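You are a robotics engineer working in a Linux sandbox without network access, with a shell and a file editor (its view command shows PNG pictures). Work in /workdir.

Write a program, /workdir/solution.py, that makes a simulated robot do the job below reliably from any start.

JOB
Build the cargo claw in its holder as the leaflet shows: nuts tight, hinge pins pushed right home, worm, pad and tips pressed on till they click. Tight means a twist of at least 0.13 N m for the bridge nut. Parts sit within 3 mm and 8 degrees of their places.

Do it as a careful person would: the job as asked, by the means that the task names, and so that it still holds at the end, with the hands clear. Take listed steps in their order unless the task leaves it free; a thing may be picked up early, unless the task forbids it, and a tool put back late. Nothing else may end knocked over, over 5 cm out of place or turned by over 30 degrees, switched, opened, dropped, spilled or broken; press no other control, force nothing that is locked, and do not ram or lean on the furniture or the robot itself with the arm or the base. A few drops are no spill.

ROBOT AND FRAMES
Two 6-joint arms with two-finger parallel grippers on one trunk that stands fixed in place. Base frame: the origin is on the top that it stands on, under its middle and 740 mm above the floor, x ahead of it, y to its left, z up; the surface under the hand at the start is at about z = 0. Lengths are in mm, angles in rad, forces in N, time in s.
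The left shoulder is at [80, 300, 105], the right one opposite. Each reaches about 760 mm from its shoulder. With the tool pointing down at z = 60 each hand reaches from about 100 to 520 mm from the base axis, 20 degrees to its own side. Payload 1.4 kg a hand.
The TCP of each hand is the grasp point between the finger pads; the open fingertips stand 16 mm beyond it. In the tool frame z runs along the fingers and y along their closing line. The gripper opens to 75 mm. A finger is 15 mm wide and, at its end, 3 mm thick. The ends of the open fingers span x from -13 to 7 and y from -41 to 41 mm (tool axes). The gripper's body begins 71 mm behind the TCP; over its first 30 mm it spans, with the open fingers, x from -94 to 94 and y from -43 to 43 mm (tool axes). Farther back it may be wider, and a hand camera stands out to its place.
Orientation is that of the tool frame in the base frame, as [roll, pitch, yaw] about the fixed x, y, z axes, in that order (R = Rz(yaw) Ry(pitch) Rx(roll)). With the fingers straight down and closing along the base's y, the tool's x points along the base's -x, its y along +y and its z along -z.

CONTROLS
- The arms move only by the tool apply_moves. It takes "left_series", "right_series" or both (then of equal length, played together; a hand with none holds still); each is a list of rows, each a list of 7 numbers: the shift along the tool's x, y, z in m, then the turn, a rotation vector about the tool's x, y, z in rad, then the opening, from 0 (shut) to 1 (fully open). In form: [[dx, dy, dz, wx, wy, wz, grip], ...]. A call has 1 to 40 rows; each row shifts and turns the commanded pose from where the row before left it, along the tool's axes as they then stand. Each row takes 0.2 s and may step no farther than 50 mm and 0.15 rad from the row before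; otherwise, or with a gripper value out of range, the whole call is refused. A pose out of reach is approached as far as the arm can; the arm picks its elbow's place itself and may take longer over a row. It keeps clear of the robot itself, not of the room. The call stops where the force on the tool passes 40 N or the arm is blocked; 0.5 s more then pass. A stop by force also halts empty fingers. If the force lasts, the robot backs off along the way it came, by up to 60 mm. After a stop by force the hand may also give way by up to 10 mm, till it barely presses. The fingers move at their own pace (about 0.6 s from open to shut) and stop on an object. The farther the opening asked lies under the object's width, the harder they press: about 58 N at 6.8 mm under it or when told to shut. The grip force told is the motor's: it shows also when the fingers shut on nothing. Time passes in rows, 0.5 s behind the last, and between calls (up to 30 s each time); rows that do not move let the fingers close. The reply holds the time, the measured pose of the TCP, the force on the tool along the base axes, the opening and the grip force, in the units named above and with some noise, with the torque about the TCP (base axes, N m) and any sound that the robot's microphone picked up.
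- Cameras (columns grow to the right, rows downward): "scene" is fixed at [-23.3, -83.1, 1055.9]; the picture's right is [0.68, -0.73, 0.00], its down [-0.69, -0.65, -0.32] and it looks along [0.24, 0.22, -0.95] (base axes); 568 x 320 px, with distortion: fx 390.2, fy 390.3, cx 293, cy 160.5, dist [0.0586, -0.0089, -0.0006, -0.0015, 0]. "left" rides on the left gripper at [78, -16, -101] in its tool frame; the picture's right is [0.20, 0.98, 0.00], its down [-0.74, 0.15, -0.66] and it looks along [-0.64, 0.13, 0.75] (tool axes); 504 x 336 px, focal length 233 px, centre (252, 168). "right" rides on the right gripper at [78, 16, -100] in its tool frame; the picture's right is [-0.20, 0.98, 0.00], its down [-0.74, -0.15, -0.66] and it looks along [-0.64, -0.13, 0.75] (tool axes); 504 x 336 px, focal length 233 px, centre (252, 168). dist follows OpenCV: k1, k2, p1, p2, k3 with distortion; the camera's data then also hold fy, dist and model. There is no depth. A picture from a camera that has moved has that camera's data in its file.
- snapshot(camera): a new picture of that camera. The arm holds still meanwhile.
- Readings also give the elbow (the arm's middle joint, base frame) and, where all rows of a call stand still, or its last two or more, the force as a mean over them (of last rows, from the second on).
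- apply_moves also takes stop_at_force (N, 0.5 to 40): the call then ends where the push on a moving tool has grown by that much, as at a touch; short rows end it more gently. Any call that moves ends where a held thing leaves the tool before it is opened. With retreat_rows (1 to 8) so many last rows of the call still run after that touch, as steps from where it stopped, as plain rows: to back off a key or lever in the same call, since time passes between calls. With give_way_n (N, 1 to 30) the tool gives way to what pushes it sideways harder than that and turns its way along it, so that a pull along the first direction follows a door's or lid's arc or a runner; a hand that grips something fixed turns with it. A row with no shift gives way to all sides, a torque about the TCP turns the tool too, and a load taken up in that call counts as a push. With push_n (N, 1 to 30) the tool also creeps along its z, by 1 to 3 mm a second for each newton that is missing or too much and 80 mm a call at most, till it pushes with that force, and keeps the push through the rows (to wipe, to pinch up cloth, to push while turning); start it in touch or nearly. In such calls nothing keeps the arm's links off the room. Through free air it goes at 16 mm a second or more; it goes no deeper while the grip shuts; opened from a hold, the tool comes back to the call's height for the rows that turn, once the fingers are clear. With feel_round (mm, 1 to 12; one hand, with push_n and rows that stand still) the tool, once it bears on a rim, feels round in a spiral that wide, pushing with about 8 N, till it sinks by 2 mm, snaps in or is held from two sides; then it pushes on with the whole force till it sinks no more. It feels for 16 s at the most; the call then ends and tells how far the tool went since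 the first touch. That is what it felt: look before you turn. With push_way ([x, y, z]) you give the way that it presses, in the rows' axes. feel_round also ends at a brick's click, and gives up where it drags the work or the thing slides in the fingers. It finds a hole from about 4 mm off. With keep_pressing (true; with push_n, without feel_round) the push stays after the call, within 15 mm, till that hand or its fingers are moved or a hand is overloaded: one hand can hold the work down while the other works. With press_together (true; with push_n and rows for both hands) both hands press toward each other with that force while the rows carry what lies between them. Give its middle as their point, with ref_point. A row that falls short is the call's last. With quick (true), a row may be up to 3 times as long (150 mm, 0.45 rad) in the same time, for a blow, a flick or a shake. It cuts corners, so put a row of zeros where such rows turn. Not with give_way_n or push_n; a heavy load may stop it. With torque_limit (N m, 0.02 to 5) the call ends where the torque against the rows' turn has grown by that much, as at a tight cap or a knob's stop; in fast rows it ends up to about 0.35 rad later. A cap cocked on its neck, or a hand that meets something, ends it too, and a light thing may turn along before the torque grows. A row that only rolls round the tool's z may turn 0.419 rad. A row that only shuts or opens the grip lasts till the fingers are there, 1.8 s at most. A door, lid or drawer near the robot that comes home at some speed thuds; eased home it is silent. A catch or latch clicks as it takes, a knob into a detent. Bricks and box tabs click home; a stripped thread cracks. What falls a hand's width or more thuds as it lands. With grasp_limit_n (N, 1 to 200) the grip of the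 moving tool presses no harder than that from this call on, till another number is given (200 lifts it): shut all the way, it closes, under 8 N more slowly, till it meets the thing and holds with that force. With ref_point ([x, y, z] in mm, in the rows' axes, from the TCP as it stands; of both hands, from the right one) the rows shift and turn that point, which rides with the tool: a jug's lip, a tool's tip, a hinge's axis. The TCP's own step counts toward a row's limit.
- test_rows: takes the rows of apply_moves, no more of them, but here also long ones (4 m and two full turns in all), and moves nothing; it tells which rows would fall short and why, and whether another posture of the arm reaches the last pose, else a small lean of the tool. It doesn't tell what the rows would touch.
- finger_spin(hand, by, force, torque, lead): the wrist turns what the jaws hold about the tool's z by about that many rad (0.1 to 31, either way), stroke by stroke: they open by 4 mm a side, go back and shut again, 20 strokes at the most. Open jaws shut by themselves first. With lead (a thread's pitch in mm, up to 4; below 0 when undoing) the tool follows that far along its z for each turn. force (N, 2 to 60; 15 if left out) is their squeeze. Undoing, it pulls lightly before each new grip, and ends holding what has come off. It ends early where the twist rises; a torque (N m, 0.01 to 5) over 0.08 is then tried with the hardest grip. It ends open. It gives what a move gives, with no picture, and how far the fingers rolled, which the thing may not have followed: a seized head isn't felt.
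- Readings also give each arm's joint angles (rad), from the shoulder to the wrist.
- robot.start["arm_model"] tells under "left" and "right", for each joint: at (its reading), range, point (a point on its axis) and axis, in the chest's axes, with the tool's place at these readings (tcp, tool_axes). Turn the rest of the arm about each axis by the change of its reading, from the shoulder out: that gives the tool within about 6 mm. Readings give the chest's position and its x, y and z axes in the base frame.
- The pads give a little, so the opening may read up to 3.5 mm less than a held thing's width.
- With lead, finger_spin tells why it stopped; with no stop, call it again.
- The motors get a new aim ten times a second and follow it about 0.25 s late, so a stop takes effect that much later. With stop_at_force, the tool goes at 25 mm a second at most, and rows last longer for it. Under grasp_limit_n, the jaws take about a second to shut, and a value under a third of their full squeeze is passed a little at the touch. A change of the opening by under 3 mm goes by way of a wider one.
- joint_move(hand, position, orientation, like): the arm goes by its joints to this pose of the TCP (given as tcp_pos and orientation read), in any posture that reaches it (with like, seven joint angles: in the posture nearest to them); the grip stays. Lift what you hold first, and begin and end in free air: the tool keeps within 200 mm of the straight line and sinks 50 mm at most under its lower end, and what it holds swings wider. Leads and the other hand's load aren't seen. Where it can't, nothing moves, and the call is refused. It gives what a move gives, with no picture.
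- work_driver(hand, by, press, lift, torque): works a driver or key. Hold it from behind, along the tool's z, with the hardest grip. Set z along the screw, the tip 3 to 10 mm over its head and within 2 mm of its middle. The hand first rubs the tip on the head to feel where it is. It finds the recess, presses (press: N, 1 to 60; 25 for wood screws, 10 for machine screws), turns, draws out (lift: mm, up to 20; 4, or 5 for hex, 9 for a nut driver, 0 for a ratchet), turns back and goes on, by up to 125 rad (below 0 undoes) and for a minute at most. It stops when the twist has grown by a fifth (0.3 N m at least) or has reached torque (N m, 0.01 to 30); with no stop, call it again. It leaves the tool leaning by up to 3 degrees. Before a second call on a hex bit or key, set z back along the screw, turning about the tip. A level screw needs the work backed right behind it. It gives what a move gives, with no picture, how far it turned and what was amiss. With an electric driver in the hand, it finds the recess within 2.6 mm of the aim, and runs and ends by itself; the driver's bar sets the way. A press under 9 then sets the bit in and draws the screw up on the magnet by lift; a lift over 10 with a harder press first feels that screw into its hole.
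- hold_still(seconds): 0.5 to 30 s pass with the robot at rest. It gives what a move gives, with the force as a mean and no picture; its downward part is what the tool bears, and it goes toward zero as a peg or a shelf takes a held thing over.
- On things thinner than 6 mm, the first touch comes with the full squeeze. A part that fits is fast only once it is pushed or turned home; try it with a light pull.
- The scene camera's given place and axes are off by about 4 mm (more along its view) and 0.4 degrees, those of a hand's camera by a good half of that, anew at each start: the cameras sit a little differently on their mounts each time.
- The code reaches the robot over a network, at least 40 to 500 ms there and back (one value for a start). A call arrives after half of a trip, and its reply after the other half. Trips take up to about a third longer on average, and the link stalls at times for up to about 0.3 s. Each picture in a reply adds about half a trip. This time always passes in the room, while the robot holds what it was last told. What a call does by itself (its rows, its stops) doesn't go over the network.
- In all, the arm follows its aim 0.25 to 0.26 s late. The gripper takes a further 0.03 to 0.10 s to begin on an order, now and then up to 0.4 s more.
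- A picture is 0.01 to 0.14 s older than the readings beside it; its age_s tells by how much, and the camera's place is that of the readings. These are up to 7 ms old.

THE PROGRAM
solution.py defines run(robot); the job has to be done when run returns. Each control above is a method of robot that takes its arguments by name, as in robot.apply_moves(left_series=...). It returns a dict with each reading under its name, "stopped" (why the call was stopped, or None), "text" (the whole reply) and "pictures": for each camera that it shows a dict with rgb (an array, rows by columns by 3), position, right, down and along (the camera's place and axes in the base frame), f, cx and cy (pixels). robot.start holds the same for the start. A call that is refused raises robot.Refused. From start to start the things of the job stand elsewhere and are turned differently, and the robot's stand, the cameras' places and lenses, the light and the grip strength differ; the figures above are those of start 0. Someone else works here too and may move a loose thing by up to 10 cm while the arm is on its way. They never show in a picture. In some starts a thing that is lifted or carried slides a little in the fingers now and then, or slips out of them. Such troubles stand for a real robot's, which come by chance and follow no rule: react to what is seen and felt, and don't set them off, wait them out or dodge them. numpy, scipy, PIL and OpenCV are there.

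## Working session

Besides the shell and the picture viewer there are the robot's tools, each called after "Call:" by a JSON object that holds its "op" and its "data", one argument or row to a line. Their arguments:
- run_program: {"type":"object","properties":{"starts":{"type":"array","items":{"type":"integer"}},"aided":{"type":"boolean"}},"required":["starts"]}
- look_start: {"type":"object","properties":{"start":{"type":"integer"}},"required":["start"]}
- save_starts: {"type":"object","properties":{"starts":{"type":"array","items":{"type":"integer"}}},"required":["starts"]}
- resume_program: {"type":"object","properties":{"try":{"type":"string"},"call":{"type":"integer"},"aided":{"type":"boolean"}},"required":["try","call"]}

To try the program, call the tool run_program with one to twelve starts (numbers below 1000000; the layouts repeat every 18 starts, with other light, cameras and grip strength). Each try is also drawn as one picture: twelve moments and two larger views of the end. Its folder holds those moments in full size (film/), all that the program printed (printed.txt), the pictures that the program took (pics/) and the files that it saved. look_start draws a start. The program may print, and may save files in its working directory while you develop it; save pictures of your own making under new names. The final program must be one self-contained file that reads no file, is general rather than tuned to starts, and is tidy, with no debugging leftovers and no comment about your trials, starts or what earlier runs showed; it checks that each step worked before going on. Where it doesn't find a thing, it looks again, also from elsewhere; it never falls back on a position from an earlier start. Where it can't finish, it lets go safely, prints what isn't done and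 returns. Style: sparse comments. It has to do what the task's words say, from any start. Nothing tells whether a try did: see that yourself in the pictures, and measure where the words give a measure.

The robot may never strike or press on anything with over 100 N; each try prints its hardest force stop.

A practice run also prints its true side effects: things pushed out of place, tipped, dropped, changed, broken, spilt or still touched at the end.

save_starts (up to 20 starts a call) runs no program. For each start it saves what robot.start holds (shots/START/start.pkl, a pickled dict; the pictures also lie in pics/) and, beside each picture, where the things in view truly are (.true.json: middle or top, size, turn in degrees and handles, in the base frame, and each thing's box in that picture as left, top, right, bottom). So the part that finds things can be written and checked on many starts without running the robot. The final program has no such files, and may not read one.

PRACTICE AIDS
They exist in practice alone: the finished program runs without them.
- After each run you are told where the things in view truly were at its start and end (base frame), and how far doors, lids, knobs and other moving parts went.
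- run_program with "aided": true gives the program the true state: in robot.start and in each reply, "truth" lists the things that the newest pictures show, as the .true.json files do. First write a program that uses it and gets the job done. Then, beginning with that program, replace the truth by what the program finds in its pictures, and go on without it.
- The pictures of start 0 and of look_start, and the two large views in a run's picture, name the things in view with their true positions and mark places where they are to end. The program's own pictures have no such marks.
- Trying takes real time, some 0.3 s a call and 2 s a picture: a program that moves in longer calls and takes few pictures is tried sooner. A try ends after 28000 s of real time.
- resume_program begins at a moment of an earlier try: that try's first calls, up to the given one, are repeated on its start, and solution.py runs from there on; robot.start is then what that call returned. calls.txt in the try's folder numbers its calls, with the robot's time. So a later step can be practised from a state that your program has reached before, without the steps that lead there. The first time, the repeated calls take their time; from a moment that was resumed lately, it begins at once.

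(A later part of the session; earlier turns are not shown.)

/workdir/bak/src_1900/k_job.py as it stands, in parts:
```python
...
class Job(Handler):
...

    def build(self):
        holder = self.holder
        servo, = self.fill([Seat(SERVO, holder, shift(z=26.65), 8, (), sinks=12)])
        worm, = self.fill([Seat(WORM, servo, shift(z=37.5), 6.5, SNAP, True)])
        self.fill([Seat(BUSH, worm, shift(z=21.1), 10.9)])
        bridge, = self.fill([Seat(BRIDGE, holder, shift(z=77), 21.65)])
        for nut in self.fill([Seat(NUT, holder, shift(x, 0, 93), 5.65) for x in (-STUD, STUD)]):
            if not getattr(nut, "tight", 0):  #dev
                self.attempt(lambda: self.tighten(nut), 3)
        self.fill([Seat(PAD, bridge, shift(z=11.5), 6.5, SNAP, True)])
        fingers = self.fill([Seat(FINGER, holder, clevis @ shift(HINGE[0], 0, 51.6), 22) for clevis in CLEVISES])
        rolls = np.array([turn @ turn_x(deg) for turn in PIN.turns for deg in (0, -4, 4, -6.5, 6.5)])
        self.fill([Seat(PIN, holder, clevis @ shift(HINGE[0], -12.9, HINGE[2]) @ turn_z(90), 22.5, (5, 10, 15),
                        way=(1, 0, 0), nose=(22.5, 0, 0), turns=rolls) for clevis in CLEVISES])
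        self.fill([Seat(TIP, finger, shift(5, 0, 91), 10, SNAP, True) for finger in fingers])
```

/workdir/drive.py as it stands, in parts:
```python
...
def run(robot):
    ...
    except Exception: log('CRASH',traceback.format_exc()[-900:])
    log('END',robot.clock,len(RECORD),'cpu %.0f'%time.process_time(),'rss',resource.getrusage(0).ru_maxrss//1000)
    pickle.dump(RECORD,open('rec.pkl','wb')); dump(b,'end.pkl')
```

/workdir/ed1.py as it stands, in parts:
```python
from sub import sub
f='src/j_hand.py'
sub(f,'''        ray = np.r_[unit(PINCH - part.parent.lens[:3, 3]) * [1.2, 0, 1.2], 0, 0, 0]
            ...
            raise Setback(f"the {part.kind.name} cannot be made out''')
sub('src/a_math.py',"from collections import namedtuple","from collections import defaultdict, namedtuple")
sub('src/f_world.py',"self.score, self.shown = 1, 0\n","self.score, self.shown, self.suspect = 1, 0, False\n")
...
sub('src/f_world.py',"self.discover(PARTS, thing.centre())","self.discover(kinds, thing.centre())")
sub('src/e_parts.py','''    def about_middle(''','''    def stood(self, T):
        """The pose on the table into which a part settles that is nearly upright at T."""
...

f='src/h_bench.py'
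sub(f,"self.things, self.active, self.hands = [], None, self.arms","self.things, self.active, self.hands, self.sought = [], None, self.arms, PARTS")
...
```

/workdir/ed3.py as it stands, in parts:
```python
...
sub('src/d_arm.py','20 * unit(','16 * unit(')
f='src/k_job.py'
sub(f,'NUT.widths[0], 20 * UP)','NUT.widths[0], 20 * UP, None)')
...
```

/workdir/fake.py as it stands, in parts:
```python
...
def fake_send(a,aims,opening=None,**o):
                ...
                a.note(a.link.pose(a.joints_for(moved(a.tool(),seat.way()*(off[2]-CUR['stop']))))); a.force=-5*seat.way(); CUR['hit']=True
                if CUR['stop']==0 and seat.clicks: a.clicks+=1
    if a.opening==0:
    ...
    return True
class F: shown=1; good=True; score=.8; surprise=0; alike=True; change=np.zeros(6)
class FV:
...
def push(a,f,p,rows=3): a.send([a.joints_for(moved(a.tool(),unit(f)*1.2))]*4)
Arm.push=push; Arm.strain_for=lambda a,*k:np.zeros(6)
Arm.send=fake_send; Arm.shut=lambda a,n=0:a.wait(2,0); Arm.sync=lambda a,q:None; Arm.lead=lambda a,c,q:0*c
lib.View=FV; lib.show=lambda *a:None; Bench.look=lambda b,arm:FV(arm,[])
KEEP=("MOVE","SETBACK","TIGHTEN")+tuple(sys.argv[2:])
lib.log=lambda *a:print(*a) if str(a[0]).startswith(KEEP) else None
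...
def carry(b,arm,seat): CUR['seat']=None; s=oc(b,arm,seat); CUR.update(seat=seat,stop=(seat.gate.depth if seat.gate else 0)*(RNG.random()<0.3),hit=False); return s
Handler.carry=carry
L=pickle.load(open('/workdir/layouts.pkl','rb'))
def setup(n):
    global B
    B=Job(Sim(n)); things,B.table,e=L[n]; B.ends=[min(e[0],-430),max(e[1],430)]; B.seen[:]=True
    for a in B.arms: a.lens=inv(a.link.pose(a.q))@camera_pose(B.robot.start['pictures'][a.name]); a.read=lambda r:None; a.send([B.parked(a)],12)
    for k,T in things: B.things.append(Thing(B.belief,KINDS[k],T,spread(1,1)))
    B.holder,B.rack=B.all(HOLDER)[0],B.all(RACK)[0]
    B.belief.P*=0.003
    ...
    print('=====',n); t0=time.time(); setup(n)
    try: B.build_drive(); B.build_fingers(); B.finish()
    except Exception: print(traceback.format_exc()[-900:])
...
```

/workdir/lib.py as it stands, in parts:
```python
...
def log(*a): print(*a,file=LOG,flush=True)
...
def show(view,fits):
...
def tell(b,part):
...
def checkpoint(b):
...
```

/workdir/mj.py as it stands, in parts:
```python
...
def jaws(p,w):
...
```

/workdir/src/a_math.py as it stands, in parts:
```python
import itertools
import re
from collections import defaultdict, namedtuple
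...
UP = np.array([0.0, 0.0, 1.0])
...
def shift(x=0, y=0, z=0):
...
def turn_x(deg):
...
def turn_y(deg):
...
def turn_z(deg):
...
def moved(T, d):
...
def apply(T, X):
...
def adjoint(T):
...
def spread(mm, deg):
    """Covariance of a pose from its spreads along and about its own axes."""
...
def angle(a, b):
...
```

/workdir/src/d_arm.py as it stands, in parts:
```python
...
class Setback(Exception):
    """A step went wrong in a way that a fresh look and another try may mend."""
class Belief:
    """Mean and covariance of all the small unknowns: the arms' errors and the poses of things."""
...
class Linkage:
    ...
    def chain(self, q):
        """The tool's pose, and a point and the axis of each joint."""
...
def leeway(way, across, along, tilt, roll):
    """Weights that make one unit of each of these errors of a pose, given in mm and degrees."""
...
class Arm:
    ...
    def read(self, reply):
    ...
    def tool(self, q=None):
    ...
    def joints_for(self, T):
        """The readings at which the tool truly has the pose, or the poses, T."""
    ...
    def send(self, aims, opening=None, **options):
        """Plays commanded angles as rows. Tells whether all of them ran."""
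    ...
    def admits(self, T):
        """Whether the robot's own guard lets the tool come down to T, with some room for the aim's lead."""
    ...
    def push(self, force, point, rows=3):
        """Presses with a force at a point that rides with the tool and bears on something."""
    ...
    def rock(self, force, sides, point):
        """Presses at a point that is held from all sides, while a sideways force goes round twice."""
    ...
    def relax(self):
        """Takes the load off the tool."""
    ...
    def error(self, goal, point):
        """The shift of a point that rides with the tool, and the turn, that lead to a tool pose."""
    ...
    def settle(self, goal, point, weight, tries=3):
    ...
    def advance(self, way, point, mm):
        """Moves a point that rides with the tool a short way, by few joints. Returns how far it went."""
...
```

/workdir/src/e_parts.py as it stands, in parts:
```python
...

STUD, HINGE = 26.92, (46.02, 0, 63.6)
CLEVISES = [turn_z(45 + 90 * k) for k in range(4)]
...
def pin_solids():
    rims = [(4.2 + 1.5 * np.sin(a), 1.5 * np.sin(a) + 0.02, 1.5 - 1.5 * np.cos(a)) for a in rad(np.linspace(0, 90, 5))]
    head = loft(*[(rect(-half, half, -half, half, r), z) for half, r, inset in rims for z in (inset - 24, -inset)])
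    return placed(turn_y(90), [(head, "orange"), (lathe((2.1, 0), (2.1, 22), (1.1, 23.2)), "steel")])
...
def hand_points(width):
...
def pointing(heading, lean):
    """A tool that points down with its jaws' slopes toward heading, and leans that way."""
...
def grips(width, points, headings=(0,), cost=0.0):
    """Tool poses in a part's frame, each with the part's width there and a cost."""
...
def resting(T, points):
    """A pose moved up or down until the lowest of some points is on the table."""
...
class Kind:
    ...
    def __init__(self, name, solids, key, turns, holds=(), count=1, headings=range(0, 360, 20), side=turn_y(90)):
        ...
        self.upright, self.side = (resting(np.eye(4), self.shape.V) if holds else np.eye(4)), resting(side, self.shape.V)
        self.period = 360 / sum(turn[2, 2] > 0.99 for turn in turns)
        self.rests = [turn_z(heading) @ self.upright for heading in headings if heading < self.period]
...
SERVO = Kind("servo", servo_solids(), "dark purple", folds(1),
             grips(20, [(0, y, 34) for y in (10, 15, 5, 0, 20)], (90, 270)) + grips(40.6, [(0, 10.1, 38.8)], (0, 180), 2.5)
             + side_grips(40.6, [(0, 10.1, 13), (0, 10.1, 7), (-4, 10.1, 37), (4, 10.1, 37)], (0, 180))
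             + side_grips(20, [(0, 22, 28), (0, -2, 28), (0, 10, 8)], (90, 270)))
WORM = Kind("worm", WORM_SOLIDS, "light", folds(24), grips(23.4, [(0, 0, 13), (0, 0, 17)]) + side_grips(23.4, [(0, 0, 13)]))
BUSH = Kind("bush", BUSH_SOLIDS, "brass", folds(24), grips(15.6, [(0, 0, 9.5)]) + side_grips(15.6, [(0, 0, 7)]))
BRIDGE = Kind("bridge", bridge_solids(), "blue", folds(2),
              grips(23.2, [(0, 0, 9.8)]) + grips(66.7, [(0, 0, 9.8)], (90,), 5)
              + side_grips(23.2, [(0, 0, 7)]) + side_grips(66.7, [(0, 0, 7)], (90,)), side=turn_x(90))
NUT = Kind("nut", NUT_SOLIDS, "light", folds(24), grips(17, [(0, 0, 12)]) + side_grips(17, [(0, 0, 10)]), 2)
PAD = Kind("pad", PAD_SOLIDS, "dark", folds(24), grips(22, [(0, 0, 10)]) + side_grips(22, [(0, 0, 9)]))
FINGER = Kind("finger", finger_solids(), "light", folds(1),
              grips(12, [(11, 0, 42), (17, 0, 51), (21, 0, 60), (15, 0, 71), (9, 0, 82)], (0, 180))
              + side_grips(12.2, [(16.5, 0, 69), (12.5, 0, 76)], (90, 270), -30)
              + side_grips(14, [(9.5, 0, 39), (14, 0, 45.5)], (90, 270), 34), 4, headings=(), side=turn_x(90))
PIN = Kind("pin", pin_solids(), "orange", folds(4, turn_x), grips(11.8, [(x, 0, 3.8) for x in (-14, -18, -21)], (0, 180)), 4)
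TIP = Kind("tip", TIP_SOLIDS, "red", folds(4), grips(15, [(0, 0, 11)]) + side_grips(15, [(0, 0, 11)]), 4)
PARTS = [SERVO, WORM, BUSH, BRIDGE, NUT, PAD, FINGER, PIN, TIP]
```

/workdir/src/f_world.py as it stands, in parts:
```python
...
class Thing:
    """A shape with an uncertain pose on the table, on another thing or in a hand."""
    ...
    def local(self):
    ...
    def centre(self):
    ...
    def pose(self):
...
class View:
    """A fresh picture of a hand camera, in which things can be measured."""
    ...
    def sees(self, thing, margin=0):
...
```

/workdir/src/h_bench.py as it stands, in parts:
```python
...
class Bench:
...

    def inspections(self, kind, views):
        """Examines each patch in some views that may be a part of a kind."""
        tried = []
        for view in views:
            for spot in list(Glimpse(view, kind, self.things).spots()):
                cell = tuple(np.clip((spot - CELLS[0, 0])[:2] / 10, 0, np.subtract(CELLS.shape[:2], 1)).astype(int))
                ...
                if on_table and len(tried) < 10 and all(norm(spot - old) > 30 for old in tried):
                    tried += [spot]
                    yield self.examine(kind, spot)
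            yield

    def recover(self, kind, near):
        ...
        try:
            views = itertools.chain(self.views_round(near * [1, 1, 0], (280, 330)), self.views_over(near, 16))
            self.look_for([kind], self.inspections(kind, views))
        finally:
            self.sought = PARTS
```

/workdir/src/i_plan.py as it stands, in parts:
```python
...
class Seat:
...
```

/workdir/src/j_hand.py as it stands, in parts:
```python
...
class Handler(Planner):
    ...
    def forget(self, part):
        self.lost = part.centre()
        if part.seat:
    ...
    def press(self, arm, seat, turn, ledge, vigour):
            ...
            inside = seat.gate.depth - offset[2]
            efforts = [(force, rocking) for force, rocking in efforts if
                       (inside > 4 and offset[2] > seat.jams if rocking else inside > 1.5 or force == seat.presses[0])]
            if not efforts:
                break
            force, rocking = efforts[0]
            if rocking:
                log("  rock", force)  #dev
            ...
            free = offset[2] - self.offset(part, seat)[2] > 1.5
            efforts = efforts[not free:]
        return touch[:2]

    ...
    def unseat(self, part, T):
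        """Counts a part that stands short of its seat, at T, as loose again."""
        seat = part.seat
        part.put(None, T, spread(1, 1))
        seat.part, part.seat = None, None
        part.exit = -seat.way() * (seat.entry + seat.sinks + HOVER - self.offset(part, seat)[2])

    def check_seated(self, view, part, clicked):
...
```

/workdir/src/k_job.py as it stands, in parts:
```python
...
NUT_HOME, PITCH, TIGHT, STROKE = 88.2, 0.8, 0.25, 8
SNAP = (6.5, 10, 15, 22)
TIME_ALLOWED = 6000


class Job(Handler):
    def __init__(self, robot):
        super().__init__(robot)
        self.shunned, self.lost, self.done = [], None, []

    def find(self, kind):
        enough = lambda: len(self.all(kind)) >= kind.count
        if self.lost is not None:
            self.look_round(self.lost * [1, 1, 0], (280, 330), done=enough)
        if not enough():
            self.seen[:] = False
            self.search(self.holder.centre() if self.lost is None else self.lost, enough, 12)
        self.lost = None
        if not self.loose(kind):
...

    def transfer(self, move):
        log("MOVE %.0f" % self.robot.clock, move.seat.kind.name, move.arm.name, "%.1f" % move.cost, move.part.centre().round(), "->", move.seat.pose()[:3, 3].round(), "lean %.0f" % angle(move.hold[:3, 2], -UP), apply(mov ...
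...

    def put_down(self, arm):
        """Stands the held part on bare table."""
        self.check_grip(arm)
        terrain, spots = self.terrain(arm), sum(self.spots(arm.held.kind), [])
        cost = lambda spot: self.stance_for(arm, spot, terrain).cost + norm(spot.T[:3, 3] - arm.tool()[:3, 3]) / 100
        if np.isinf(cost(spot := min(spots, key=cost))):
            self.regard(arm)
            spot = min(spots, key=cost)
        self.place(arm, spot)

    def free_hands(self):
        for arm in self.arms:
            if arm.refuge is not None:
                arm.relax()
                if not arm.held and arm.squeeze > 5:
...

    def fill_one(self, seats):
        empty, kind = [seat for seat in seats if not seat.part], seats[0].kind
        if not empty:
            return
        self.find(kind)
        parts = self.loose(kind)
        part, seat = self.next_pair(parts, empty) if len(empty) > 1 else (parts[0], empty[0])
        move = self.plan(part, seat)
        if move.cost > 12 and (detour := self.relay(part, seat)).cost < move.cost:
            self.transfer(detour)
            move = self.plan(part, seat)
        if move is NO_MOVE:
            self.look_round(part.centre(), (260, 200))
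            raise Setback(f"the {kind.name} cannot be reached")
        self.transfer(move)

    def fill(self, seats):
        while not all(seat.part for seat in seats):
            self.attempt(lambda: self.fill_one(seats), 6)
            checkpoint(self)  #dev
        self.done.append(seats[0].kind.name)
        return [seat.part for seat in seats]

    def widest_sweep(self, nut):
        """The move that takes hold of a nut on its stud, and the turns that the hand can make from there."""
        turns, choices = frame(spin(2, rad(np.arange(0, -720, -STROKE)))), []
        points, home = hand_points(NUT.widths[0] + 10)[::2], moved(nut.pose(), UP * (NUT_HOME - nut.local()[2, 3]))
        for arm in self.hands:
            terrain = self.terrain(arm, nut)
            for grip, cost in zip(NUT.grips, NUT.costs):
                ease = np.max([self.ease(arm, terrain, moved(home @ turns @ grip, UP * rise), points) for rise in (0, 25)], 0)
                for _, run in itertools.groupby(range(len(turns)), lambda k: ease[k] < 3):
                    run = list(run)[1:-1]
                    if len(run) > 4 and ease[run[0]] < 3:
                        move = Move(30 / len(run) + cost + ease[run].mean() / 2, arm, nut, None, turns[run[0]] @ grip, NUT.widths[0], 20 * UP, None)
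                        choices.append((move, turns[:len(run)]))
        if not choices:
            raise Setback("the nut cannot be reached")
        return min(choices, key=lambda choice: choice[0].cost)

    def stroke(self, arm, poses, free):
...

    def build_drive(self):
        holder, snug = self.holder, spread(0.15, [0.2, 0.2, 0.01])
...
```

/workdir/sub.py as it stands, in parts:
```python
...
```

```bash
cd /workdir; cat > ed2.py <<'E'
from sub import sub
f='src/h_bench.py'
sub(f,'''    def inspections(self, kind, views):
        """Examines each patch in some views that may be a part of a kind."""
        tried = []
        for view in views:
            for spot in list(Glimpse(view, kind, self.things).spots()):''','''    def inspections(self, kind, near):
        """Looks over the table, outward from near, and examines each patch that may be a part of a kind."""
        tried = []
        for view in itertools.chain(self.views_round(near * [1, 1, 0], (280, 330)), self.views_over(near, 16)):
            for spot in sorted(Glimpse(view, kind, self.things).spots(), key=lambda spot: norm(spot - near)):''')
sub(f,'''                    tried += [spot]
                    yield self.examine(kind, spot)
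''','''                    tried.append(spot.copy())
                    self.examine(kind, spot)
                    yield
''')
sub(f,'''            views = itertools.chain(self.views_round(near * [1, 1, 0], (280, 330)), self.views_over(near, 16))
            self.look_for([kind], self.inspections(kind, views))
''','''            self.look_for([kind], self.inspections(kind, near))
''')
f='src/k_job.py'
s=open(f).read()
a,b=s.index("    def find("),s.index("    def transfer(")
s=s[:a]+'''    def find(self, kind):
        if len(self.all(kind)) < kind.count:
            self.recover(kind, self.lost.get(kind.name, self.holder.centre()))
        if not self.loose(kind):
            raise Setback(f"no {kind.name} was found")
        return self.loose(kind)

'''+s[b:]
a,b=s.index("    def put_down("),s.index("    def free_hands(")
s=s[:a]+'''    def put_down(self, arm):
        """Stands the held part on bare table, or else lays it there."""
        self.check_grip(arm)
        part, terrain = arm.held, self.terrain(arm)
        cost = lambda spot: self.stance_for(arm, spot, terrain).cost + norm(spot.T[:3, 3] - arm.tool()[:3, 3]) / 100
        as_held = resting(turn_y(180), self.load_points(arm, arm.width + LOOSE)) @ part.local()
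        for rest, askew in ((part.kind.upright, False), (part.kind.upright, True), (part.kind.side, True), (moved(as_held, 4 * UP), False)):
            spots = [(cost(spot), spot) for spots in self.spots(part.kind, rest, askew) for spot in spots]
            least, spot = min(spots, key=lambda pair: pair[0], default=(np.inf, None))
            if np.isfinite(least):
                return self.place(arm, spot)
        raise Setback(f"there is no place for the {part.kind.name}")

'''+s[b:]
a,b=s.index("    def fill_one("),s.index("    def widest_sweep(")
s=s[:a]+'''    def fill_one(self, seats):
        empty = [seat for seat in seats if not seat.part]
        if not empty:
            return
        parts = self.find(seats[0].kind)
        part, seat = self.next_pair(parts, empty) if len(empty) > 1 else (parts[0], empty[0])
        for _ in range(3):
            move = self.next_move(part, seat)
            if move is NO_MOVE:
                self.forget(part)
                raise Setback(f"the {part.kind.name} cannot be reached")
            self.transfer(move)
            if seat.part or part not in self.things:
                return

    def fill(self, seats):
        for _ in range(len(seats) + 6):
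            self.attempt(lambda: self.fill_one(seats), 8)
            checkpoint(self)  #dev
            if all(seat.part for seat in seats):
                return [seat.part for seat in seats]
        raise Setback(f"the {seats[0].kind.name} cannot be brought to its place")

    def measure_pins(self, pins):
        """Looks from above how far the pins are in. One that is not there is forgotten."""
        readings, absences = dict.fromkeys(pins, 0), dict.fromkeys(pins, 0)
        for pin in pins:
            pin.put(self.holder, pin.seat.T @ shift(-1.5), spread([4, 0.4, 0.4], [4, 3, 3]))
        for view in self.views_round(np.mean([pin.centre() for pin in pins], 0), (220, 230, 250, 230, 280)):
            for pin in pins:
                if view.sees(pin) and 50 < angle(pin.centre() - view.arm.camera()[0][:3, 3], pin.seat.way()) < 130:
                    fit = view.measure(pin, 0.68)
                    readings[pin] += fit.good
                    absences[pin] += fit.shown > 0.4 and fit.tinted < 0.3
            show(view, FITS)  #dev
            if min(readings.values()) > 1:
                break
        log("PINS %.0f" % self.robot.clock, list(readings.values()), np.array([self.offset(pin, pin.seat)[2] for pin in pins]), [tell(self, pin) for pin in pins])  #dev
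        for pin in pins:
            if absences[pin] > 1 and not readings[pin]:
                self.forget(pin)

    def poke(self, pin):
        """Pushes a pin home by the end of its head, with the tips of the jaws."""
        seat, way = pin.seat, pin.seat.way()
        end = moved(seat.pose(), apply(pin.pose(), (-PIN_HEAD, 0, 0)) - seat.pose()[:3, 3] - 5 * way)
        choices = []
        for arm in self.hands:
            terrain, poses = self.terrain(arm), end @ POKES
            cost = np.max([self.ease(arm, terrain, moved(poses, UP * rise), hand_points(2)[::2]) for rise in (0, 12, 25)], 0)
            cost += self.ease(arm, self.terrain(arm, pin), moved(poses, 8 * way), hand_points(2)[::2])
            choices += [(c + 0.7 * (arm is not self.active), arm, T) for c, T in zip(cost, poses) if np.isfinite(c)]
        for _, arm, T in sorted(choices, key=lambda choice: choice[0])[:8]:
            self.use(arm)
            if arm.admits(T):
                break
        else:
            raise Setback("the pin's head cannot be reached")
        log("POKE %.0f" % self.robot.clock, arm.name, "%.1f" % _, T[:3, 2], T[:3, 0])  #dev
        tip, goal = apply(inv(T) @ end, (0, 0, 0)), inv(self.holder.pose()) @ T
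        self.travel(arm, arm.joints_for(moved(T, 25 * UP)), 2)
        self.gauge(View(arm, self.things))
        T = self.holder.pose() @ goal
        arm.refuge = moved(T, 25 * UP)
        self.go(arm, 35, arm.refuge, T, rest=2)
        arm.settle(T, tip, leeway(way, 1.5, 2.5, 4, 4))
        log("  poking", arm.error(T, tip)[:3], arm.force)  #dev
        arm.advance(way, tip, 7 + max(self.offset(pin, seat)[2], 0))
        log("  poking", arm.error(T, tip)[:3], arm.force)  #dev
        arm.push(4 * way, tip)
        log("  poking", arm.error(T, tip)[:3], arm.force)  #dev
        arm.rock(4 * way, 0.5 * seat.axes()[:2], tip)
        log("  poking", arm.error(T, tip)[:3], arm.force)  #dev
        arm.relax()
        self.go(arm, 35, T)
        self.leave(arm)

    def fit_pins(self, seats):
        """Puts the pins in, and goes over those that are seen to stand out."""
        unsure = seats
        for count in range(7):
            self.fill(seats)
            pins = [seat.part for seat in unsure]
            self.attempt(lambda: self.measure_pins(pins), 3)
            short = {seat: self.offset(seat.part, seat)[2] if seat.part else np.inf for seat in unsure}
            unsure = [seat for seat in unsure if short[seat] > (0.6, 1.2, 1.2, 1.6, 1.6, 2, 2)[count]]
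            if not unsure:
                return
            for seat in filter(lambda seat: seat.part, unsure):
                with contextlib.suppress(Setback):
                    if short[seat] > (9, 2.5)[count % 2]:
                        self.unseat(seat.part, seat.part.pose())
                    else:
                        self.attempt(lambda: self.poke(seat.part), 2)
        raise Setback("a pin does not go home")

'''+s[b:]
open(f,'w').write(s)
sub(f,"self.shunned, self.lost, self.done = [], None, []","self.shunned, self.lost = [], {}")
sub('src/j_hand.py',"self.lost = part.centre()","self.lost[part.kind.name] = part.centre()")
sub(f,"SNAP = (6.5, 10, 15, 22)","SNAP = (6.5, 10.5, 15, 20)")
sub(f,"for grip, cost in zip(NUT.grips, NUT.costs):","for grip, cost in zip(NUT.grips[NUT.costs < 4], NUT.costs[NUT.costs < 4]):")
s=open(f).read()
a=s.index("    def build_drive(")
s=s[:a]+'''    def build(self):
        """Does the leaflet's steps, and yields the name of each as it is done."""
        holder, snug = self.holder, spread(0.15, [0.2, 0.2, 0.01])
        servo, = self.fill([Seat(SERVO, holder, shift(z=26.65), [(8, 0.75, 0.9)], (3,), sinks=12, jams=1.5,
                                 play=spread([0.4, 0.45, 0.1], [0.15, 0.15, 0.7]))])
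        yield "servo"
        worm, = self.fill([Seat(WORM, servo, shift(z=37.5), [(6.5, 1.3, 1.3)], SNAP, True, play=snug)])
        yield "worm"
        self.fill([Seat(BUSH, worm, shift(z=21.4), [(10.6, 1.3, 1.3)], play=snug)])
        yield "bush"
        bridge, = self.fill([Seat(BRIDGE, holder, shift(z=77), [(21.65, 1.3, 1.3), (7.1, 3, 3)], (5, 9), jams=1.5)])
        yield "bridge"
        for nut in self.fill([Seat(NUT, holder, shift(x, 0, 93), [(5.65, 1.3, 1.3)], play=snug) for x in (-STUD, STUD)]):
            self.attempt(lambda: self.tighten(nut), 4)
        yield "nuts"
        self.fill([Seat(PAD, bridge, shift(z=11.65), [(6.35, 1.3, 1.3)], SNAP, True, play=snug)])
        yield "pad"
        hinge = adjoint(shift(z=HINGE[2] - 51.6))
        play = hinge @ spread([0.5, 0.25, 0.15], [0.4, 1.3, 0.6]) @ hinge.T
        ledges = [(45.5, 3.5, 4, 1.2), (28.5, 3, 3, 1.2), (22, 3, 0.7, 1.2), (5.9, 1, 3)]
        fingers = self.fill([Seat(FINGER, holder, clevis @ shift(HINGE[0], 0, 51.6), ledges, (3,), play=play)
                             for clevis in CLEVISES])
        yield "fingers"
        rolls = np.array([turn @ turn_x(deg) for turn in PIN.turns for deg in (0, -4, 4, -6.5, 6.5)])
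        self.fit_pins([Seat(PIN, holder, clevis @ shift(HINGE[0], -12.9, HINGE[2]) @ turn_z(90), [(23.2, 1.4, 1.2), (16.3, 3, 3)],
                            (5, 10), jams=-7, slack=4.5, way=(1, 0, 0), nose=(23.2, 0, 0), turns=rolls, play=spread(0.4, [3, 2, 2]))
                       for clevis in CLEVISES])
        yield "pins"
        self.fill([Seat(TIP, finger, shift(4.9, 0, 89.8), [(11.2, 1, 1)], SNAP, True) for finger in fingers])
        yield "tips"

    def finish(self):
        """Lets go of whatever is held, and takes the hands away."""
        try:
            self.attempt(lambda: self.use(None), 4)
        except Setback as trouble:
            print("The hands could not be cleared:", trouble)


def run(robot):
    job, left = Job(robot), ["servo", "worm", "bush", "bridge", "nuts", "pad", "fingers", "pins", "tips"]
    try:
        job.wake()
        job.attempt(job.survey, 3)
        for step in job.build():
            left.remove(step)
        print("The claw is built.")
    except Setback as trouble:
        print(f"Stopped: {trouble}. Not done: {', '.join(left)}.")
    job.finish()
'''
s=s.replace('''TIME_ALLOWED = 6000
''','''TIME_ALLOWED = 3600


def pokes():
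    """Tool poses in which the jaws' tips are foremost along x, at the origin, as far up as a pin's head goes."""
    points = hand_points(2)
    for lean, cant, heading in itertools.product(range(0, 41, 10), (0, -15, 15), range(0, 360, 30)):
        T = shift(z=-2) @ turn_x(cant) @ turn_y(-lean) @ pointing(heading, 0) @ shift(-1, 0, -15)
        X = apply(T, points)
        x, y, z = max(X[(X[:, 2] < 8) & (abs(X[:, 1]) < 7)], key=lambda point: point[0] - 0.02 * point[2])
        if z < 2:
            yield moved(T, (-x, -y / 2, 0))


POKES = np.array(list(pokes()))
''')
open(f,'w').write(s)
sub('src/a_math.py',"import itertools\n","import contextlib\nimport itertools\n")
sub('src/e_parts.py',"STUD, HINGE = 26.92, (46.02, 0, 63.6)","STUD, HINGE, PIN_HEAD = 26.92, (46.02, 0, 63.6), 24")
sub('src/e_parts.py',"(inset - 24, -inset)","(inset - PIN_HEAD, -inset)")
E
python ed2.py; python - <<'E'
import time; t=time.time()
from lib import *
print(time.time()-t,len(POKES))
for T in POKES[::4]: print(T[:3,2],T[:3,0],apply(T,[1,0,15]))
print({k.name:len(k.grips) for k in PARTS})
E
python t13.py | grep -v "^    fallen"
```

```text
1.5245225429534912 125
[-0.  0. -1.] [ 1. -0. -0.] [-4.95 -1.81 -2.  ]
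[ 0.17  0.   -0.98] [ 0.49 -0.87  0.09] [-5.66  1.22 -2.  ]
[ 0.17 -0.   -0.98] [0.49 0.87 0.09] [-5.66 -1.22 -2.  ]
[ 0.17 -0.25 -0.95] [ 0.49 -0.81  0.31] [-5.66  1.18 -2.  ]
[ 0.17 -0.25 -0.95] [ 0.49  0.86 -0.14] [-5.66 -1.18 -2.  ]
[ 0.17  0.25 -0.95] [ 0.85 -0.52  0.02] [-6.13 -0.31 -2.  ]
[ 0.17  0.25 -0.95] [0.   0.97 0.26] [-3.72  1.89 -2.  ]
[ 0.34  0.   -0.94] [ 0.81 -0.5   0.3 ] [-6.02 -0.33 -2.  ]
[ 0.34 -0.   -0.94] [ 0.  1. -0.] [-3.72 -2.45 -2.  ]
[ 0.34 -0.24 -0.91] [ 0.81 -0.41  0.42] [-6.02 -0.47 -2.  ]
[ 0.34 -0.24 -0.91] [ 0.    0.97 -0.26] [-3.72 -2.4  -2.  ]
[ 0.34  0.24 -0.91] [-0.47 -0.79 -0.39] [-5.15 -0.7  -2.  ]
[ 0.34  0.24 -0.91] [ 0.94 -0.09  0.33] [-4.95  1.83 -2.  ]
[ 0.34  0.24 -0.91] [-0.47  0.88  0.06] [-5.15  0.91 -2.  ]
[ 0.5   0.   -0.87] [ 0. -1. -0.] [-3.62  2.45 -2.  ]
[ 0.5  -0.   -0.87] [0.75 0.5  0.43] [-5.73  0.33 -2.  ]
[ 0.5  -0.   -0.87] [-0.75  0.5  -0.43] [-5.06 -0.56 -2.  ]
[ 0.5  -0.22 -0.84] [ 0.   -0.97  0.26] [-3.62 -2.05 -2.  ]
[ 0.5  -0.22 -0.84] [0.75 0.6  0.29] [-5.73  0.04 -2.  ]
[ 0.5  -0.22 -0.84] [-0.75  0.37 -0.55] [-5.06 -0.77 -2.  ]
[ 0.5   0.22 -0.84] [ 0.   -0.97 -0.26] [-3.62  2.49 -2.  ]
[ 0.5   0.22 -0.84] [0.75 0.37 0.55] [-5.73  0.6  -2.  ]
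[ 0.5   0.22 -0.84] [-0.75  0.6  -0.29] [-5.06 -0.31 -2.  ]
[ 0.64  0.   -0.77] [ 0. -1. -0.] [-3.4   2.45 -2.  ]
[ 0.64 -0.   -0.77] [0.66 0.5  0.56] [-5.27  0.33 -2.  ]
[ 0.64 -0.   -0.77] [-0.66  0.5  -0.56] [-4.68 -0.56 -2.  ]
[ 0.64 -0.2  -0.74] [ 0.   -0.97  0.26] [-3.4  -2.13 -2.  ]
[ 0.64 -0.2  -0.74] [0.66 0.63 0.41] [-5.27 -0.08 -2.  ]
[ 0.64 -0.2  -0.74] [-0.66  0.34 -0.67] [-4.68 -0.88 -2.  ]
[ 0.64  0.2  -0.74] [ 0.   -0.97 -0.26] [-3.4   2.57 -2.  ]
[ 0.64  0.2  -0.74] [0.66 0.34 0.67] [-5.27  0.73 -2.  ]
[ 0.64  0.2  -0.74] [-0.66  0.63 -0.41] [-4.68 -0.2  -2.  ]
{'servo': 544, 'worm': 68, 'bush': 48, 'bridge': 96, 'nut': 48, 'pad': 48, 'finger': 298, 'pin': 120, 'tip': 48}
0.8425348177941977 1.3 s
0.5530209861561506 5.2 s
[97, 98, 99, 100, 101, 102, 103, 104, 105, 106, 107, 108, 109, 110, 111, 112, 113, 114, 115, 116, 117, 118, 119, 120, 121, 122, 123, 124, 125, 126, 127, 128, 129, 130, 131, 132, 133, 134, 135, 136, 137, 138, 139, 140, 141, 142, 143, 144, 145, 146]
0.8021762239512364 1.9 s
```

```bash
cd /workdir; cat > ed3.py <<'E'
from sub import sub
f='src/j_hand.py'
sub(f,'''            efforts = [(force, rocking) for force, rocking in efforts if
                       (inside > 4 and offset[2] > seat.jams if rocking else inside > 1.5 or force == seat.presses[0])]
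            if not efforts:
                break
            force, rocking = efforts[0]
''','''            fitting = [(force, rocking) for force, rocking in efforts if
                       (inside > 4 and offset[2] > seat.jams if rocking else inside > 1.5 or force == seat.presses[0])]
            if not fitting:
                break
            force, rocking = fitting[0]
''')
sub(f,'''            efforts = efforts[not free:]
''','''            if not free:
                efforts.remove(fitting[0])
''')
sub(f,'''        seat = part.seat
        part.put(None, T, spread(1, 1))
        seat.part, part.seat = None, None
        part.exit = -seat.way() * (seat.entry + seat.sinks + HOVER - self.offset(part, seat)[2])
''','''        part.put(None, T, spread(1, 1))
        part.seat.part, part.seat = None, None
''')
f='src/k_job.py'
sub(f,'''        part, seat = self.next_pair(''','''        for part, seat in itertools.product(parts, empty):
            *aside, short = self.offset(part, seat)
            if norm(aside) < 4 and -seat.sinks - 4 < short < seat.entry + 2:
                part.exit = -seat.way() * (seat.entry + HOVER - short)
        part, seat = self.next_pair(''')
sub(f,"T = shift(z=-2) @ turn_x(cant)","T = shift(z=-0.5) @ turn_x(cant)")
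sub(f,"        if z < 2:","        if z < 3:")
f='fake.py'
sub(f,"a.clicks+=1","a.clicked=True")
sub(f,"Arm.push=push;","Arm.push=push; Arm.rock=lambda a,f,s,p:a.send([a.aim]*19);")
sub(f,"alike=True;","alike=True; tinted=1; count=99;")
sub(f,'"TIGHTEN")','"TIGHTEN","POKE")')
sub(f,"try: B.build_drive(); B.build_fingers(); B.finish()","try: list(B.build()); B.finish()")
sub(f,"Handler.carry=carry","""Handler.carry=carry
om=Job.measure_pins
def mp(b,pins):
    om(b,pins)
    for p in pins:
        if getattr(p,'m',0): p.origin=p.seat.T
        p.m=1
Job.measure_pins=mp""")
E
python ed3.py
cat > fake2.py <<'E'
"offline: can fallen parts be planned?"
from fake import *
import fake
SEAT={}
def seats_of(B):
    out={}
    def fill(seats):
        out[seats[0].kind.name]=seats
        for s in seats: s.part=Thing(Belief(),s.kind,np.eye(4),0); s.part.pose=(lambda s=s:moved(s.pose(),-s.sinks*UP))
        return [s.part for s in seats]
    B.fill=fill; B.fit_pins=fill; B.tighten=lambda n:0; list(B.build()); del B.fill
    for S in out.values():
        for s in S: s.part=None
    return out
def recover(b,kind,near):
    p=b.last; p.suspect=False; W=resting(b.lastseat.T,kind.shape.V); p.put(None,W,spread(1,1)); b.things.append(p)
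Bench.recover=recover
ot=Job.transfer
def tr(b,m): b.last,b.lastseat=m.part,m.seat; ot(b,m)
Job.transfer=tr
rng=np.random.default_rng(int(sys.argv[1]))
lib.log=lambda *a:print('   ',*a[:8]) if str(a[0]).startswith(KEEP) else None
for kind in [TIP,FINGER,SERVO,WORM,BUSH,BRIDGE,NUT,PAD,PIN]:
  for name,rest in (('side',kind.side),('flip',resting(turn_x(180),kind.shape.V)),('side2',resting(turn_x(90),kind.shape.V))):
    if name=='flip' and kind in (FINGER,PIN,BUSH,WORM,BRIDGE,SERVO) or name=='side2' and kind is not SERVO: continue
    n=int(rng.integers(18)); B=setup(n); S=seats_of(B)[kind.name]; part=B.all(kind)[0]
    while True:
        p=np.array([rng.uniform(130,380),B.holder.centre()[1]+rng.uniform(-220,220),0])
        if min(norm(apply(t.pose(),t.shape.V)[:,:2]-p[:2],axis=1).min() for t in B.things)>kind.radius+12 and abs(p-B.holder.centre())[:2].max()>80+kind.radius: break
    W=turn_z(rng.uniform(0,360))@rest; part.put(None,moved(W,p-apply(W,kind.middle)*[1,1,0]),spread(1,1))
    for t in B.all(kind)[1:]: t.parent=B.holder; t.origin=inv(B.holder.pose())@t.origin
    print('==',n,kind.name,name,p.round()); t0=time.time()
    try:
        for _ in range(3):
            if not S[0].part: B.fill_one(S[:1])
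    except Exception as e: print('   FAIL',repr(e),'' if isinstance(e,Setback) else traceback.format_exc()[-700:])
    print('    cpu %.0f'%(time.time()-t0))
E
export OMP_NUM_THREADS=1; (timeout 500 python fake.py 0 > o1.txt 2>&1 &) ; timeout 500 python fake2.py 1 2>&1 | cut -c1-150; cut -c1-130 o1.txt
```

```text
== 8 tip side [368. -24.   0.]
   FAIL TypeError("can't multiply sequence by non-int of type 'numpy.bool'")                 ~~~~~~~~~~^^^^^^^
  File "/workdir/src/k_job.py", line 90, in fill_one
    move = self.next_move(part, seat)
  File "/workdir/src/i_plan.py", line 173, in next_move
    detour = self.relay(part, self.spots(kind, kind.upright, fallen), [seat], 22 if fallen else 8)
  File "/workdir/src/i_plan.py", line 153, in relay
    for k, stops in enumerate(spots):
                    ~~~~~~~~~^^^^^^^
  File "/workdir/src/i_plan.py", line 141, in spots
    tilts = [turn_y(-15), turn_y(15)] + [turn_x(-15), turn_x(15)] * (kind.period > 90)
                                        ~~~~~~~~~~~~~~~~~~~~~~~~~~^~~~~~~~~~~~~~~~~~~~
TypeError: can't multiply sequence by non-int of type 'numpy.bool'

    cpu 1
== 9 tip flip [208. -49.   0.]
   FAIL TypeError("can't multiply sequence by non-int of type 'numpy.bool'")                 ~~~~~~~~~~^^^^^^^
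  File "/workdir/src/k_job.py", line 90, in fill_one
    move = self.next_move(part, seat)
  File "/workdir/src/i_plan.py", line 173, in next_move
    detour = self.relay(part, self.spots(kind, kind.upright, fallen), [seat], 22 if fallen else 8)
  File "/workdir/src/i_plan.py", line 153, in relay
    for k, stops in enumerate(spots):
                    ~~~~~~~~~^^^^^^^
  File "/workdir/src/i_plan.py", line 141, in spots
    tilts = [turn_y(-15), turn_y(15)] + [turn_x(-15), turn_x(15)] * (kind.period > 90)
                                        ~~~~~~~~~~~~~~~~~~~~~~~~~~^~~~~~~~~~~~~~~~~~~~
TypeError: can't multiply sequence by non-int of type 'numpy.bool'

    cpu 1
== 4 finger side [170. 290.   0.]
   FAIL Setback('the finger cannot be reached') 
    cpu 27
== 7 servo side [195.  77.   0.]
   FAIL TypeError("can't multiply sequence by non-int of type 'numpy.bool'")                 ~~~~~~~~~~^^^^^^^
  File "/workdir/src/k_job.py", line 90, in fill_one
    move = self.next_move(part, seat)
  File "/workdir/src/i_plan.py", line 173, in next_move
    detour = self.relay(part, self.spots(kind, kind.upright, fallen), [seat], 22 if fallen else 8)
  File "/workdir/src/i_plan.py", line 153, in relay
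    for k, stops in enumerate(spots):
                    ~~~~~~~~~^^^^^^^
  File "/workdir/src/i_plan.py", line 141, in spots
    tilts = [turn_y(-15), turn_y(15)] + [turn_x(-15), turn_x(15)] * (kind.period > 90)
                                        ~~~~~~~~~~~~~~~~~~~~~~~~~~^~~~~~~~~~~~~~~~~~~~
TypeError: can't multiply sequence by non-int of type 'numpy.bool'

    cpu 1
== 12 servo side2 [132.   3.   0.]
   FAIL TypeError("can't multiply sequence by non-int of type 'numpy.bool'")                 ~~~~~~~~~~^^^^^^^
  File "/workdir/src/k_job.py", line 90, in fill_one
    move = self.next_move(part, seat)
  File "/workdir/src/i_plan.py", line 173, in next_move
    detour = self.relay(part, self.spots(kind, kind.upright, fallen), [seat], 22 if fallen else 8)
  File "/workdir/src/i_plan.py", line 153, in relay
    for k, stops in enumerate(spots):
                    ~~~~~~~~~^^^^^^^
  File "/workdir/src/i_plan.py", line 141, in spots
    tilts = [turn_y(-15), turn_y(15)] + [turn_x(-15), turn_x(15)] * (kind.period > 90)
                                        ~~~~~~~~~~~~~~~~~~~~~~~~~~^~~~~~~~~~~~~~~~~~~~
TypeError: can't multiply sequence by non-int of type 'numpy.bool'

    cpu 1
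== 9 worm side [168. -23.   0.]
   FAIL TypeError("can't multiply sequence by non-int of type 'numpy.bool'")                 ~~~~~~~~~~^^^^^^^
  File "/workdir/src/k_job.py", line 90, in fill_one
    move = self.next_move(part, seat)
  File "/workdir/src/i_plan.py", line 173, in next_move
    detour = self.relay(part, self.spots(kind, kind.upright, fallen), [seat], 22 if fallen else 8)
  File "/workdir/src/i_plan.py", line 153, in relay
    for k, stops in enumerate(spots):
                    ~~~~~~~~~^^^^^^^
  File "/workdir/src/i_plan.py", line 141, in spots
    tilts = [turn_y(-15), turn_y(15)] + [turn_x(-15), turn_x(15)] * (kind.period > 90)
                                        ~~~~~~~~~~~~~~~~~~~~~~~~~~^~~~~~~~~~~~~~~~~~~~
TypeError: can't multiply sequence by non-int of type 'numpy.bool'

    cpu 1
== 14 bush side [298. 126.   0.]
   FAIL TypeError("can't multiply sequence by non-int of type 'numpy.bool'")                 ~~~~~~~~~~^^^^^^^
  File "/workdir/src/k_job.py", line 90, in fill_one
    move = self.next_move(part, seat)
  File "/workdir/src/i_plan.py", line 173, in next_move
    detour = self.relay(part, self.spots(kind, kind.upright, fallen), [seat], 22 if fallen else 8)
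  File "/workdir/src/i_plan.py", line 153, in relay
    for k, stops in enumerate(spots):
                    ~~~~~~~~~^^^^^^^
  File "/workdir/src/i_plan.py", line 141, in spots
    tilts = [turn_y(-15), turn_y(15)] + [turn_x(-15), turn_x(15)] * (kind.period > 90)
                                        ~~~~~~~~~~~~~~~~~~~~~~~~~~^~~~~~~~~~~~~~~~~~~~
TypeError: can't multiply sequence by non-int of type 'numpy.bool'

    cpu 1
== 7 bridge side [183.  73.   0.]
   FAIL TypeError("can't multiply sequence by non-int of type 'numpy.bool'")                 ~~~~~~~~~~^^^^^^^
  File "/workdir/src/k_job.py", line 90, in fill_one
    move = self.next_move(part, seat)
  File "/workdir/src/i_plan.py", line 173, in next_move
    detour = self.relay(part, self.spots(kind, kind.upright, fallen), [seat], 22 if fallen else 8)
  File "/workdir/src/i_plan.py", line 153, in relay
    for k, stops in enumerate(spots):
                    ~~~~~~~~~^^^^^^^
  File "/workdir/src/i_plan.py", line 141, in spots
    tilts = [turn_y(-15), turn_y(15)] + [turn_x(-15), turn_x(15)] * (kind.period > 90)
                                        ~~~~~~~~~~~~~~~~~~~~~~~~~~^~~~~~~~~~~~~~~~~~~~
TypeError: can't multiply sequence by non-int of type 'numpy.bool'

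    cpu 1
== 13 nut side [171. -23.   0.]
   FAIL TypeError("can't multiply sequence by non-int of type 'numpy.bool'")                 ~~~~~~~~~~^^^^^^^
  File "/workdir/src/k_job.py", line 90, in fill_one
    move = self.next_move(part, seat)
  File "/workdir/src/i_plan.py", line 173, in next_move
    detour = self.relay(part, self.spots(kind, kind.upright, fallen), [seat], 22 if fallen else 8)
  File "/workdir/src/i_plan.py", line 153, in relay
    for k, stops in enumerate(spots):
                    ~~~~~~~~~^^^^^^^
  File "/workdir/src/i_plan.py", line 141, in spots
    tilts = [turn_y(-15), turn_y(15)] + [turn_x(-15), turn_x(15)] * (kind.period > 90)
                                        ~~~~~~~~~~~~~~~~~~~~~~~~~~^~~~~~~~~~~~~~~~~~~~
TypeError: can't multiply sequence by non-int of type 'numpy.bool'

    cpu 1
== 14 nut flip [ 303. -199.    0.]
   FAIL TypeError("can't multiply sequence by non-int of type 'numpy.bool'")                 ~~~~~~~~~~^^^^^^^
  File "/workdir/src/k_job.py", line 90, in fill_one
    move = self.next_move(part, seat)
  File "/workdir/src/i_plan.py", line 173, in next_move
    detour = self.relay(part, self.spots(kind, kind.upright, fallen), [seat], 22 if fallen else 8)
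  File "/workdir/src/i_plan.py", line 153, in relay
    for k, stops in enumerate(spots):
                    ~~~~~~~~~^^^^^^^
  File "/workdir/src/i_plan.py", line 141, in spots
    tilts = [turn_y(-15), turn_y(15)] + [turn_x(-15), turn_x(15)] * (kind.period > 90)
                                        ~~~~~~~~~~~~~~~~~~~~~~~~~~^~~~~~~~~~~~~~~~~~~~
TypeError: can't multiply sequence by non-int of type 'numpy.bool'

    cpu 1
== 9 pad side [196. -50.   0.]
   FAIL TypeError("can't multiply sequence by non-int of type 'numpy.bool'")                 ~~~~~~~~~~^^^^^^^
  File "/workdir/src/k_job.py", line 90, in fill_one
    move = self.next_move(part, seat)
  File "/workdir/src/i_plan.py", line 173, in next_move
    detour = self.relay(part, self.spots(kind, kind.upright, fallen), [seat], 22 if fallen else 8)
  File "/workdir/src/i_plan.py", line 153, in relay
    for k, stops in enumerate(spots):
                    ~~~~~~~~~^^^^^^^
  File "/workdir/src/i_plan.py", line 141, in spots
    tilts = [turn_y(-15), turn_y(15)] + [turn_x(-15), turn_x(15)] * (kind.period > 90)
                                        ~~~~~~~~~~~~~~~~~~~~~~~~~~^~~~~~~~~~~~~~~~~~~~
TypeError: can't multiply sequence by non-int of type 'numpy.bool'

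    cpu 1
== 0 pad flip [238. 289.   0.]
   FAIL TypeError("can't multiply sequence by non-int of type 'numpy.bool'")                 ~~~~~~~~~~^^^^^^^
  File "/workdir/src/k_job.py", line 90, in fill_one
    move = self.next_move(part, seat)
  File "/workdir/src/i_plan.py", line 173, in next_move
    detour = self.relay(part, self.spots(kind, kind.upright, fallen), [seat], 22 if fallen else 8)
  File "/workdir/src/i_plan.py", line 153, in relay
    for k, stops in enumerate(spots):
                    ~~~~~~~~~^^^^^^^
  File "/workdir/src/i_plan.py", line 141, in spots
    tilts = [turn_y(-15), turn_y(15)] + [turn_x(-15), turn_x(15)] * (kind.period > 90)
                                        ~~~~~~~~~~~~~~~~~~~~~~~~~~^~~~~~~~~~~~~~~~~~~~
TypeError: can't multiply sequence by non-int of type 'numpy.bool'

    cpu 1
== 1 pin side [ 215. -350.    0.]
    MOVE 5 pin right 9.6 [ 215. -350.   24.] -> [125.   5.   6.] lean 135
    MOVE 39 pin right 2.8 [125.   5.   6.] -> [ 367. -345.   64.] lean 5
    cpu 7
```

```bash
cd /workdir; python - <<'E'
from sub import sub
sub('src/e_parts.py',"self.period = 360 / sum(turn[2, 2] > 0.99 for turn in turns)","self.period = 360 / len([turn for turn in turns if turn[2, 2] > 0.99])")
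sub('fake2.py',"traceback.format_exc()[-700:])","traceback.format_exc()[-400:]); isinstance(e,Setback) or sys.exit()")
sub('fake2.py',"print('   ',*a[:8])","print('   ',*a[:4],*a[7:8])")
E
export OMP_NUM_THREADS=1; timeout 550 python fake2.py 1 2>&1 | cut -c1-150; cut -c1-100 o1.txt
```

```text
== 8 tip side [368. -24.   0.]
    MOVE 4 tip right 23.1 lean 105
    MOVE 45 tip left 14.1 lean 55
    MOVE 77 tip left 1.9 lean 20
   FAIL AttributeError("'NoneType' object has no attribute 'play'") , seat) and seat.parent:
           ~~~~~~~~~~^^^^^^^^^^^
  File "/workdir/src/j_hand.py", line 77, in sight
    self.gauge(view, seat.parent)
    ~~~~~~~~~~^^^^^^^^^^^^^^^^^^^
  File "/workdir/src/j_hand.py", line 65, in gauge
    self.belief.loosen(parent.block, parent.seat.play / 12)
                                     ^^^^^^^^^^^^^^^^
AttributeError: 'NoneType' object has no attribute 'play'
```

```bash
cd /workdir; python - <<'E'
from sub import sub
sub('fake2.py',"s.part.pose=(lambda","s.part.seat=s; s.part.place=(lambda s=s:(moved(s.pose(),-s.sinks*UP),np.zeros((6,len(B.belief.x))))); s.part.block=B.belief.add(0,0); s.part.pose=(lambda")
E
export OMP_NUM_THREADS=1; timeout 550 python fake2.py 1 2>&1 | cut -c1-150; cut -c1-100 o1.txt
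```

```text
== 8 tip side [368. -24.   0.]
    MOVE 4 tip right 23.1 lean 105
    MOVE 45 tip left 14.1 lean 55
    MOVE 77 tip left 1.9 lean 20
    cpu 18
== 9 tip flip [208. -49.   0.]
   FAIL Setback('the tip cannot be reached') 
    cpu 15
== 4 finger side [170. 290.   0.]
   FAIL Setback('the finger cannot be reached') 
    cpu 27
== 7 servo side [195.  77.   0.]
    MOVE 4 servo right 21.1 lean 55
    MOVE 44 servo right 6.3 lean 25
    cpu 10
== 12 servo side2 [132.   3.   0.]
   FAIL Setback('the servo cannot be reached') 
    cpu 22
== 9 worm side [168. -23.   0.]
    MOVE 4 worm right 9.1 lean 45
    MOVE 37 worm right 2.3 lean 15
    cpu 7
== 14 bush side [298. 126.   0.]
    MOVE 4 bush left 24.7 lean 115
    MOVE 44 bush right 14.9 lean 45
    MOVE 78 bush right 1.8 lean 15
    cpu 19
== 7 bridge side [183.  73.   0.]
    MOVE 4 bridge right 14.1 lean 45
    MOVE 42 bridge right 2.0 lean 15
    cpu 9
== 13 nut side [171. -23.   0.]
    MOVE 5 nut right 16.1 lean 65
    MOVE 36 nut right 2.5 lean 20
    cpu 7
== 14 nut flip [ 303. -199.    0.]
   FAIL Setback('the nut cannot be reached') 
    cpu 15
== 9 pad side [196. -50.   0.]
    MOVE 4 pad left 26.9 lean 65
    cpu 9
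== 0 pad flip [238. 289.   0.]
   FAIL Setback('the pad cannot be reached') 
    cpu 17
== 1 pin side [ 215. -350.    0.]
    MOVE 5 pin right 9.6 lean 135
    MOVE 39 pin right 2.8 lean 5
    cpu 7
===== 0
MOVE 4 servo left 6.5 [155.  46.  22.] -> [324. 127.  27.] lean 25 [ 0.  10.1 38.8] [ 0.    0.   21.
MOVE 33 worm left 2.5 [ 203. -109.   16.] -> [324. 127.  52.] lean 20 [ 0.  0. 13.] [ 0.    0.   35.
MOVE 67 bush left 3.9 [267.  27.   5.] -> [324. 127.  74.] lean 5 [ 0.  -0.   9.5] [ 0.  0. 16.]
MOVE 108 bridge left 3.9 [ 121. -179.    9.] -> [324. 127.  77.] lean 25 [0.  0.  9.8] [ 0.    0.   
MOVE 151 nut left 2.5 [ 321. -157.    7.] -> [351. 127.  93.] lean 25 [ 0.  0. 12.] [ 0.    0.   18.
MOVE 181 nut left 2.5 [263. -80.   7.] -> [297. 127.  93.] lean 20 [ 0.  0. 12.] [ 0.    0.   18.54]
TIGHTEN 210 left lean 5 224
TIGHTEN 387 left lean 5 216
MOVE 567 pad right 4.4 [ 244. -322.    8.] -> [324. 127.  89.] lean 25 [ 0.  0. 10.] [ 0.    0.   22
MOVE 603 finger left 6.9 [389. 432.  60.] -> [126.   5.   1.] lean 5 [21.  0. 60.] [ 0.    0.   56.5
MOVE 632 finger left 3.1 [125.   5.  51.] -> [292. 160.  52.] lean 10 [11.  0. 42.] [ 0.    0.   74.
MOVE 674 finger left 4.9 [375. 376.  60.] -> [125.   4.   1.] lean 15 [11.  0. 42.] [ 0.    0.   75.
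MOVE 707 finger right 2.7 [125.   5.  51.] -> [292.  95.  52.] lean 25 [17.  0. 51.] [ 0.    0.   66
MOVE 744 finger left 3.3 [348. 263.  60.] -> [357. 159.  52.] lean 20 [17.  0. 51.] [ 0.    0.   66.
MOVE 785 finger left 2.4 [361. 319.  60.] -> [357.  94.  52.] lean 20 [17.  0. 51.] [ 0.    0.   66.
MOVE 819 pin left 7.4 [227. 319.   6.] -> [185. -75.   6.] lean 20 [-14.    0.    3.8] [ 0.    0.   
MOVE 850 pin left 3.7 [185. -75.   6.] -> [366. 150.  64.] lean 0 [-21.    0.    3.8] [ 0.   0.  16.
MOVE 901 pin left 8.8 [150. 360.   6.] -> [185. -75.   6.] lean 30 [-14.    0.    3.8] [ 0.    0.   
MOVE 936 pin left 2.8 [185. -75.   6.] -> [348.  85.  64.] lean 5 [-18.    0.    3.8] [ 0.    0.   1
MOVE 982 pin left 5.0 [137. 206.   6.] -> [301. 169.  64.] lean 5 [-18.    0.    3.8] [ 0.    0.   1
MOVE 1034 pin left 4.9 [218. 473.   6.] -> [283. 104.  64.] lean 30 [-21.    0.    3.8] [ 0.   0.  1
POKE 1108 right 7.0 [-0.19  0.51 -0.84] [-0.7   0.52  0.48]
POKE 1136 left 3.0 [-0.07 -0.41 -0.91] [-0.29 -0.86  0.42]
POKE 1155 left 1.5 [ 0.51 -0.2  -0.84] [-0.79  0.27 -0.55]
POKE 1181 right 2.0 [ 0.32  0.59 -0.74] [-0.23 -0.71 -0.67]
MOVE 1222 tip right 3.1 [ 324. -223.   10.] -> [288.  91. 141.] lean 25 [ 0.  0. 11.] [ 0.    0.   2
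MOVE 1252 tip left 3.3 [321. -61.  10.] -> [288. 163. 141.] lean 15 [ 0.  0. 11.] [ 0.    0.   25.19
MOVE 1293 tip left 2.9 [ 406. -163.   10.] -> [360.  91. 141.] lean 30 [ 0.  0. 11.] [ 0.   0.  25.9
MOVE 1328 tip left 2.7 [282. -29.  10.] -> [360. 163. 141.] lean 25 [ 0.  0. 11.] [ 0.    0.   25.72
clock 1362.3999999999992 cpu 128.32789945602417 rss 206.292
```

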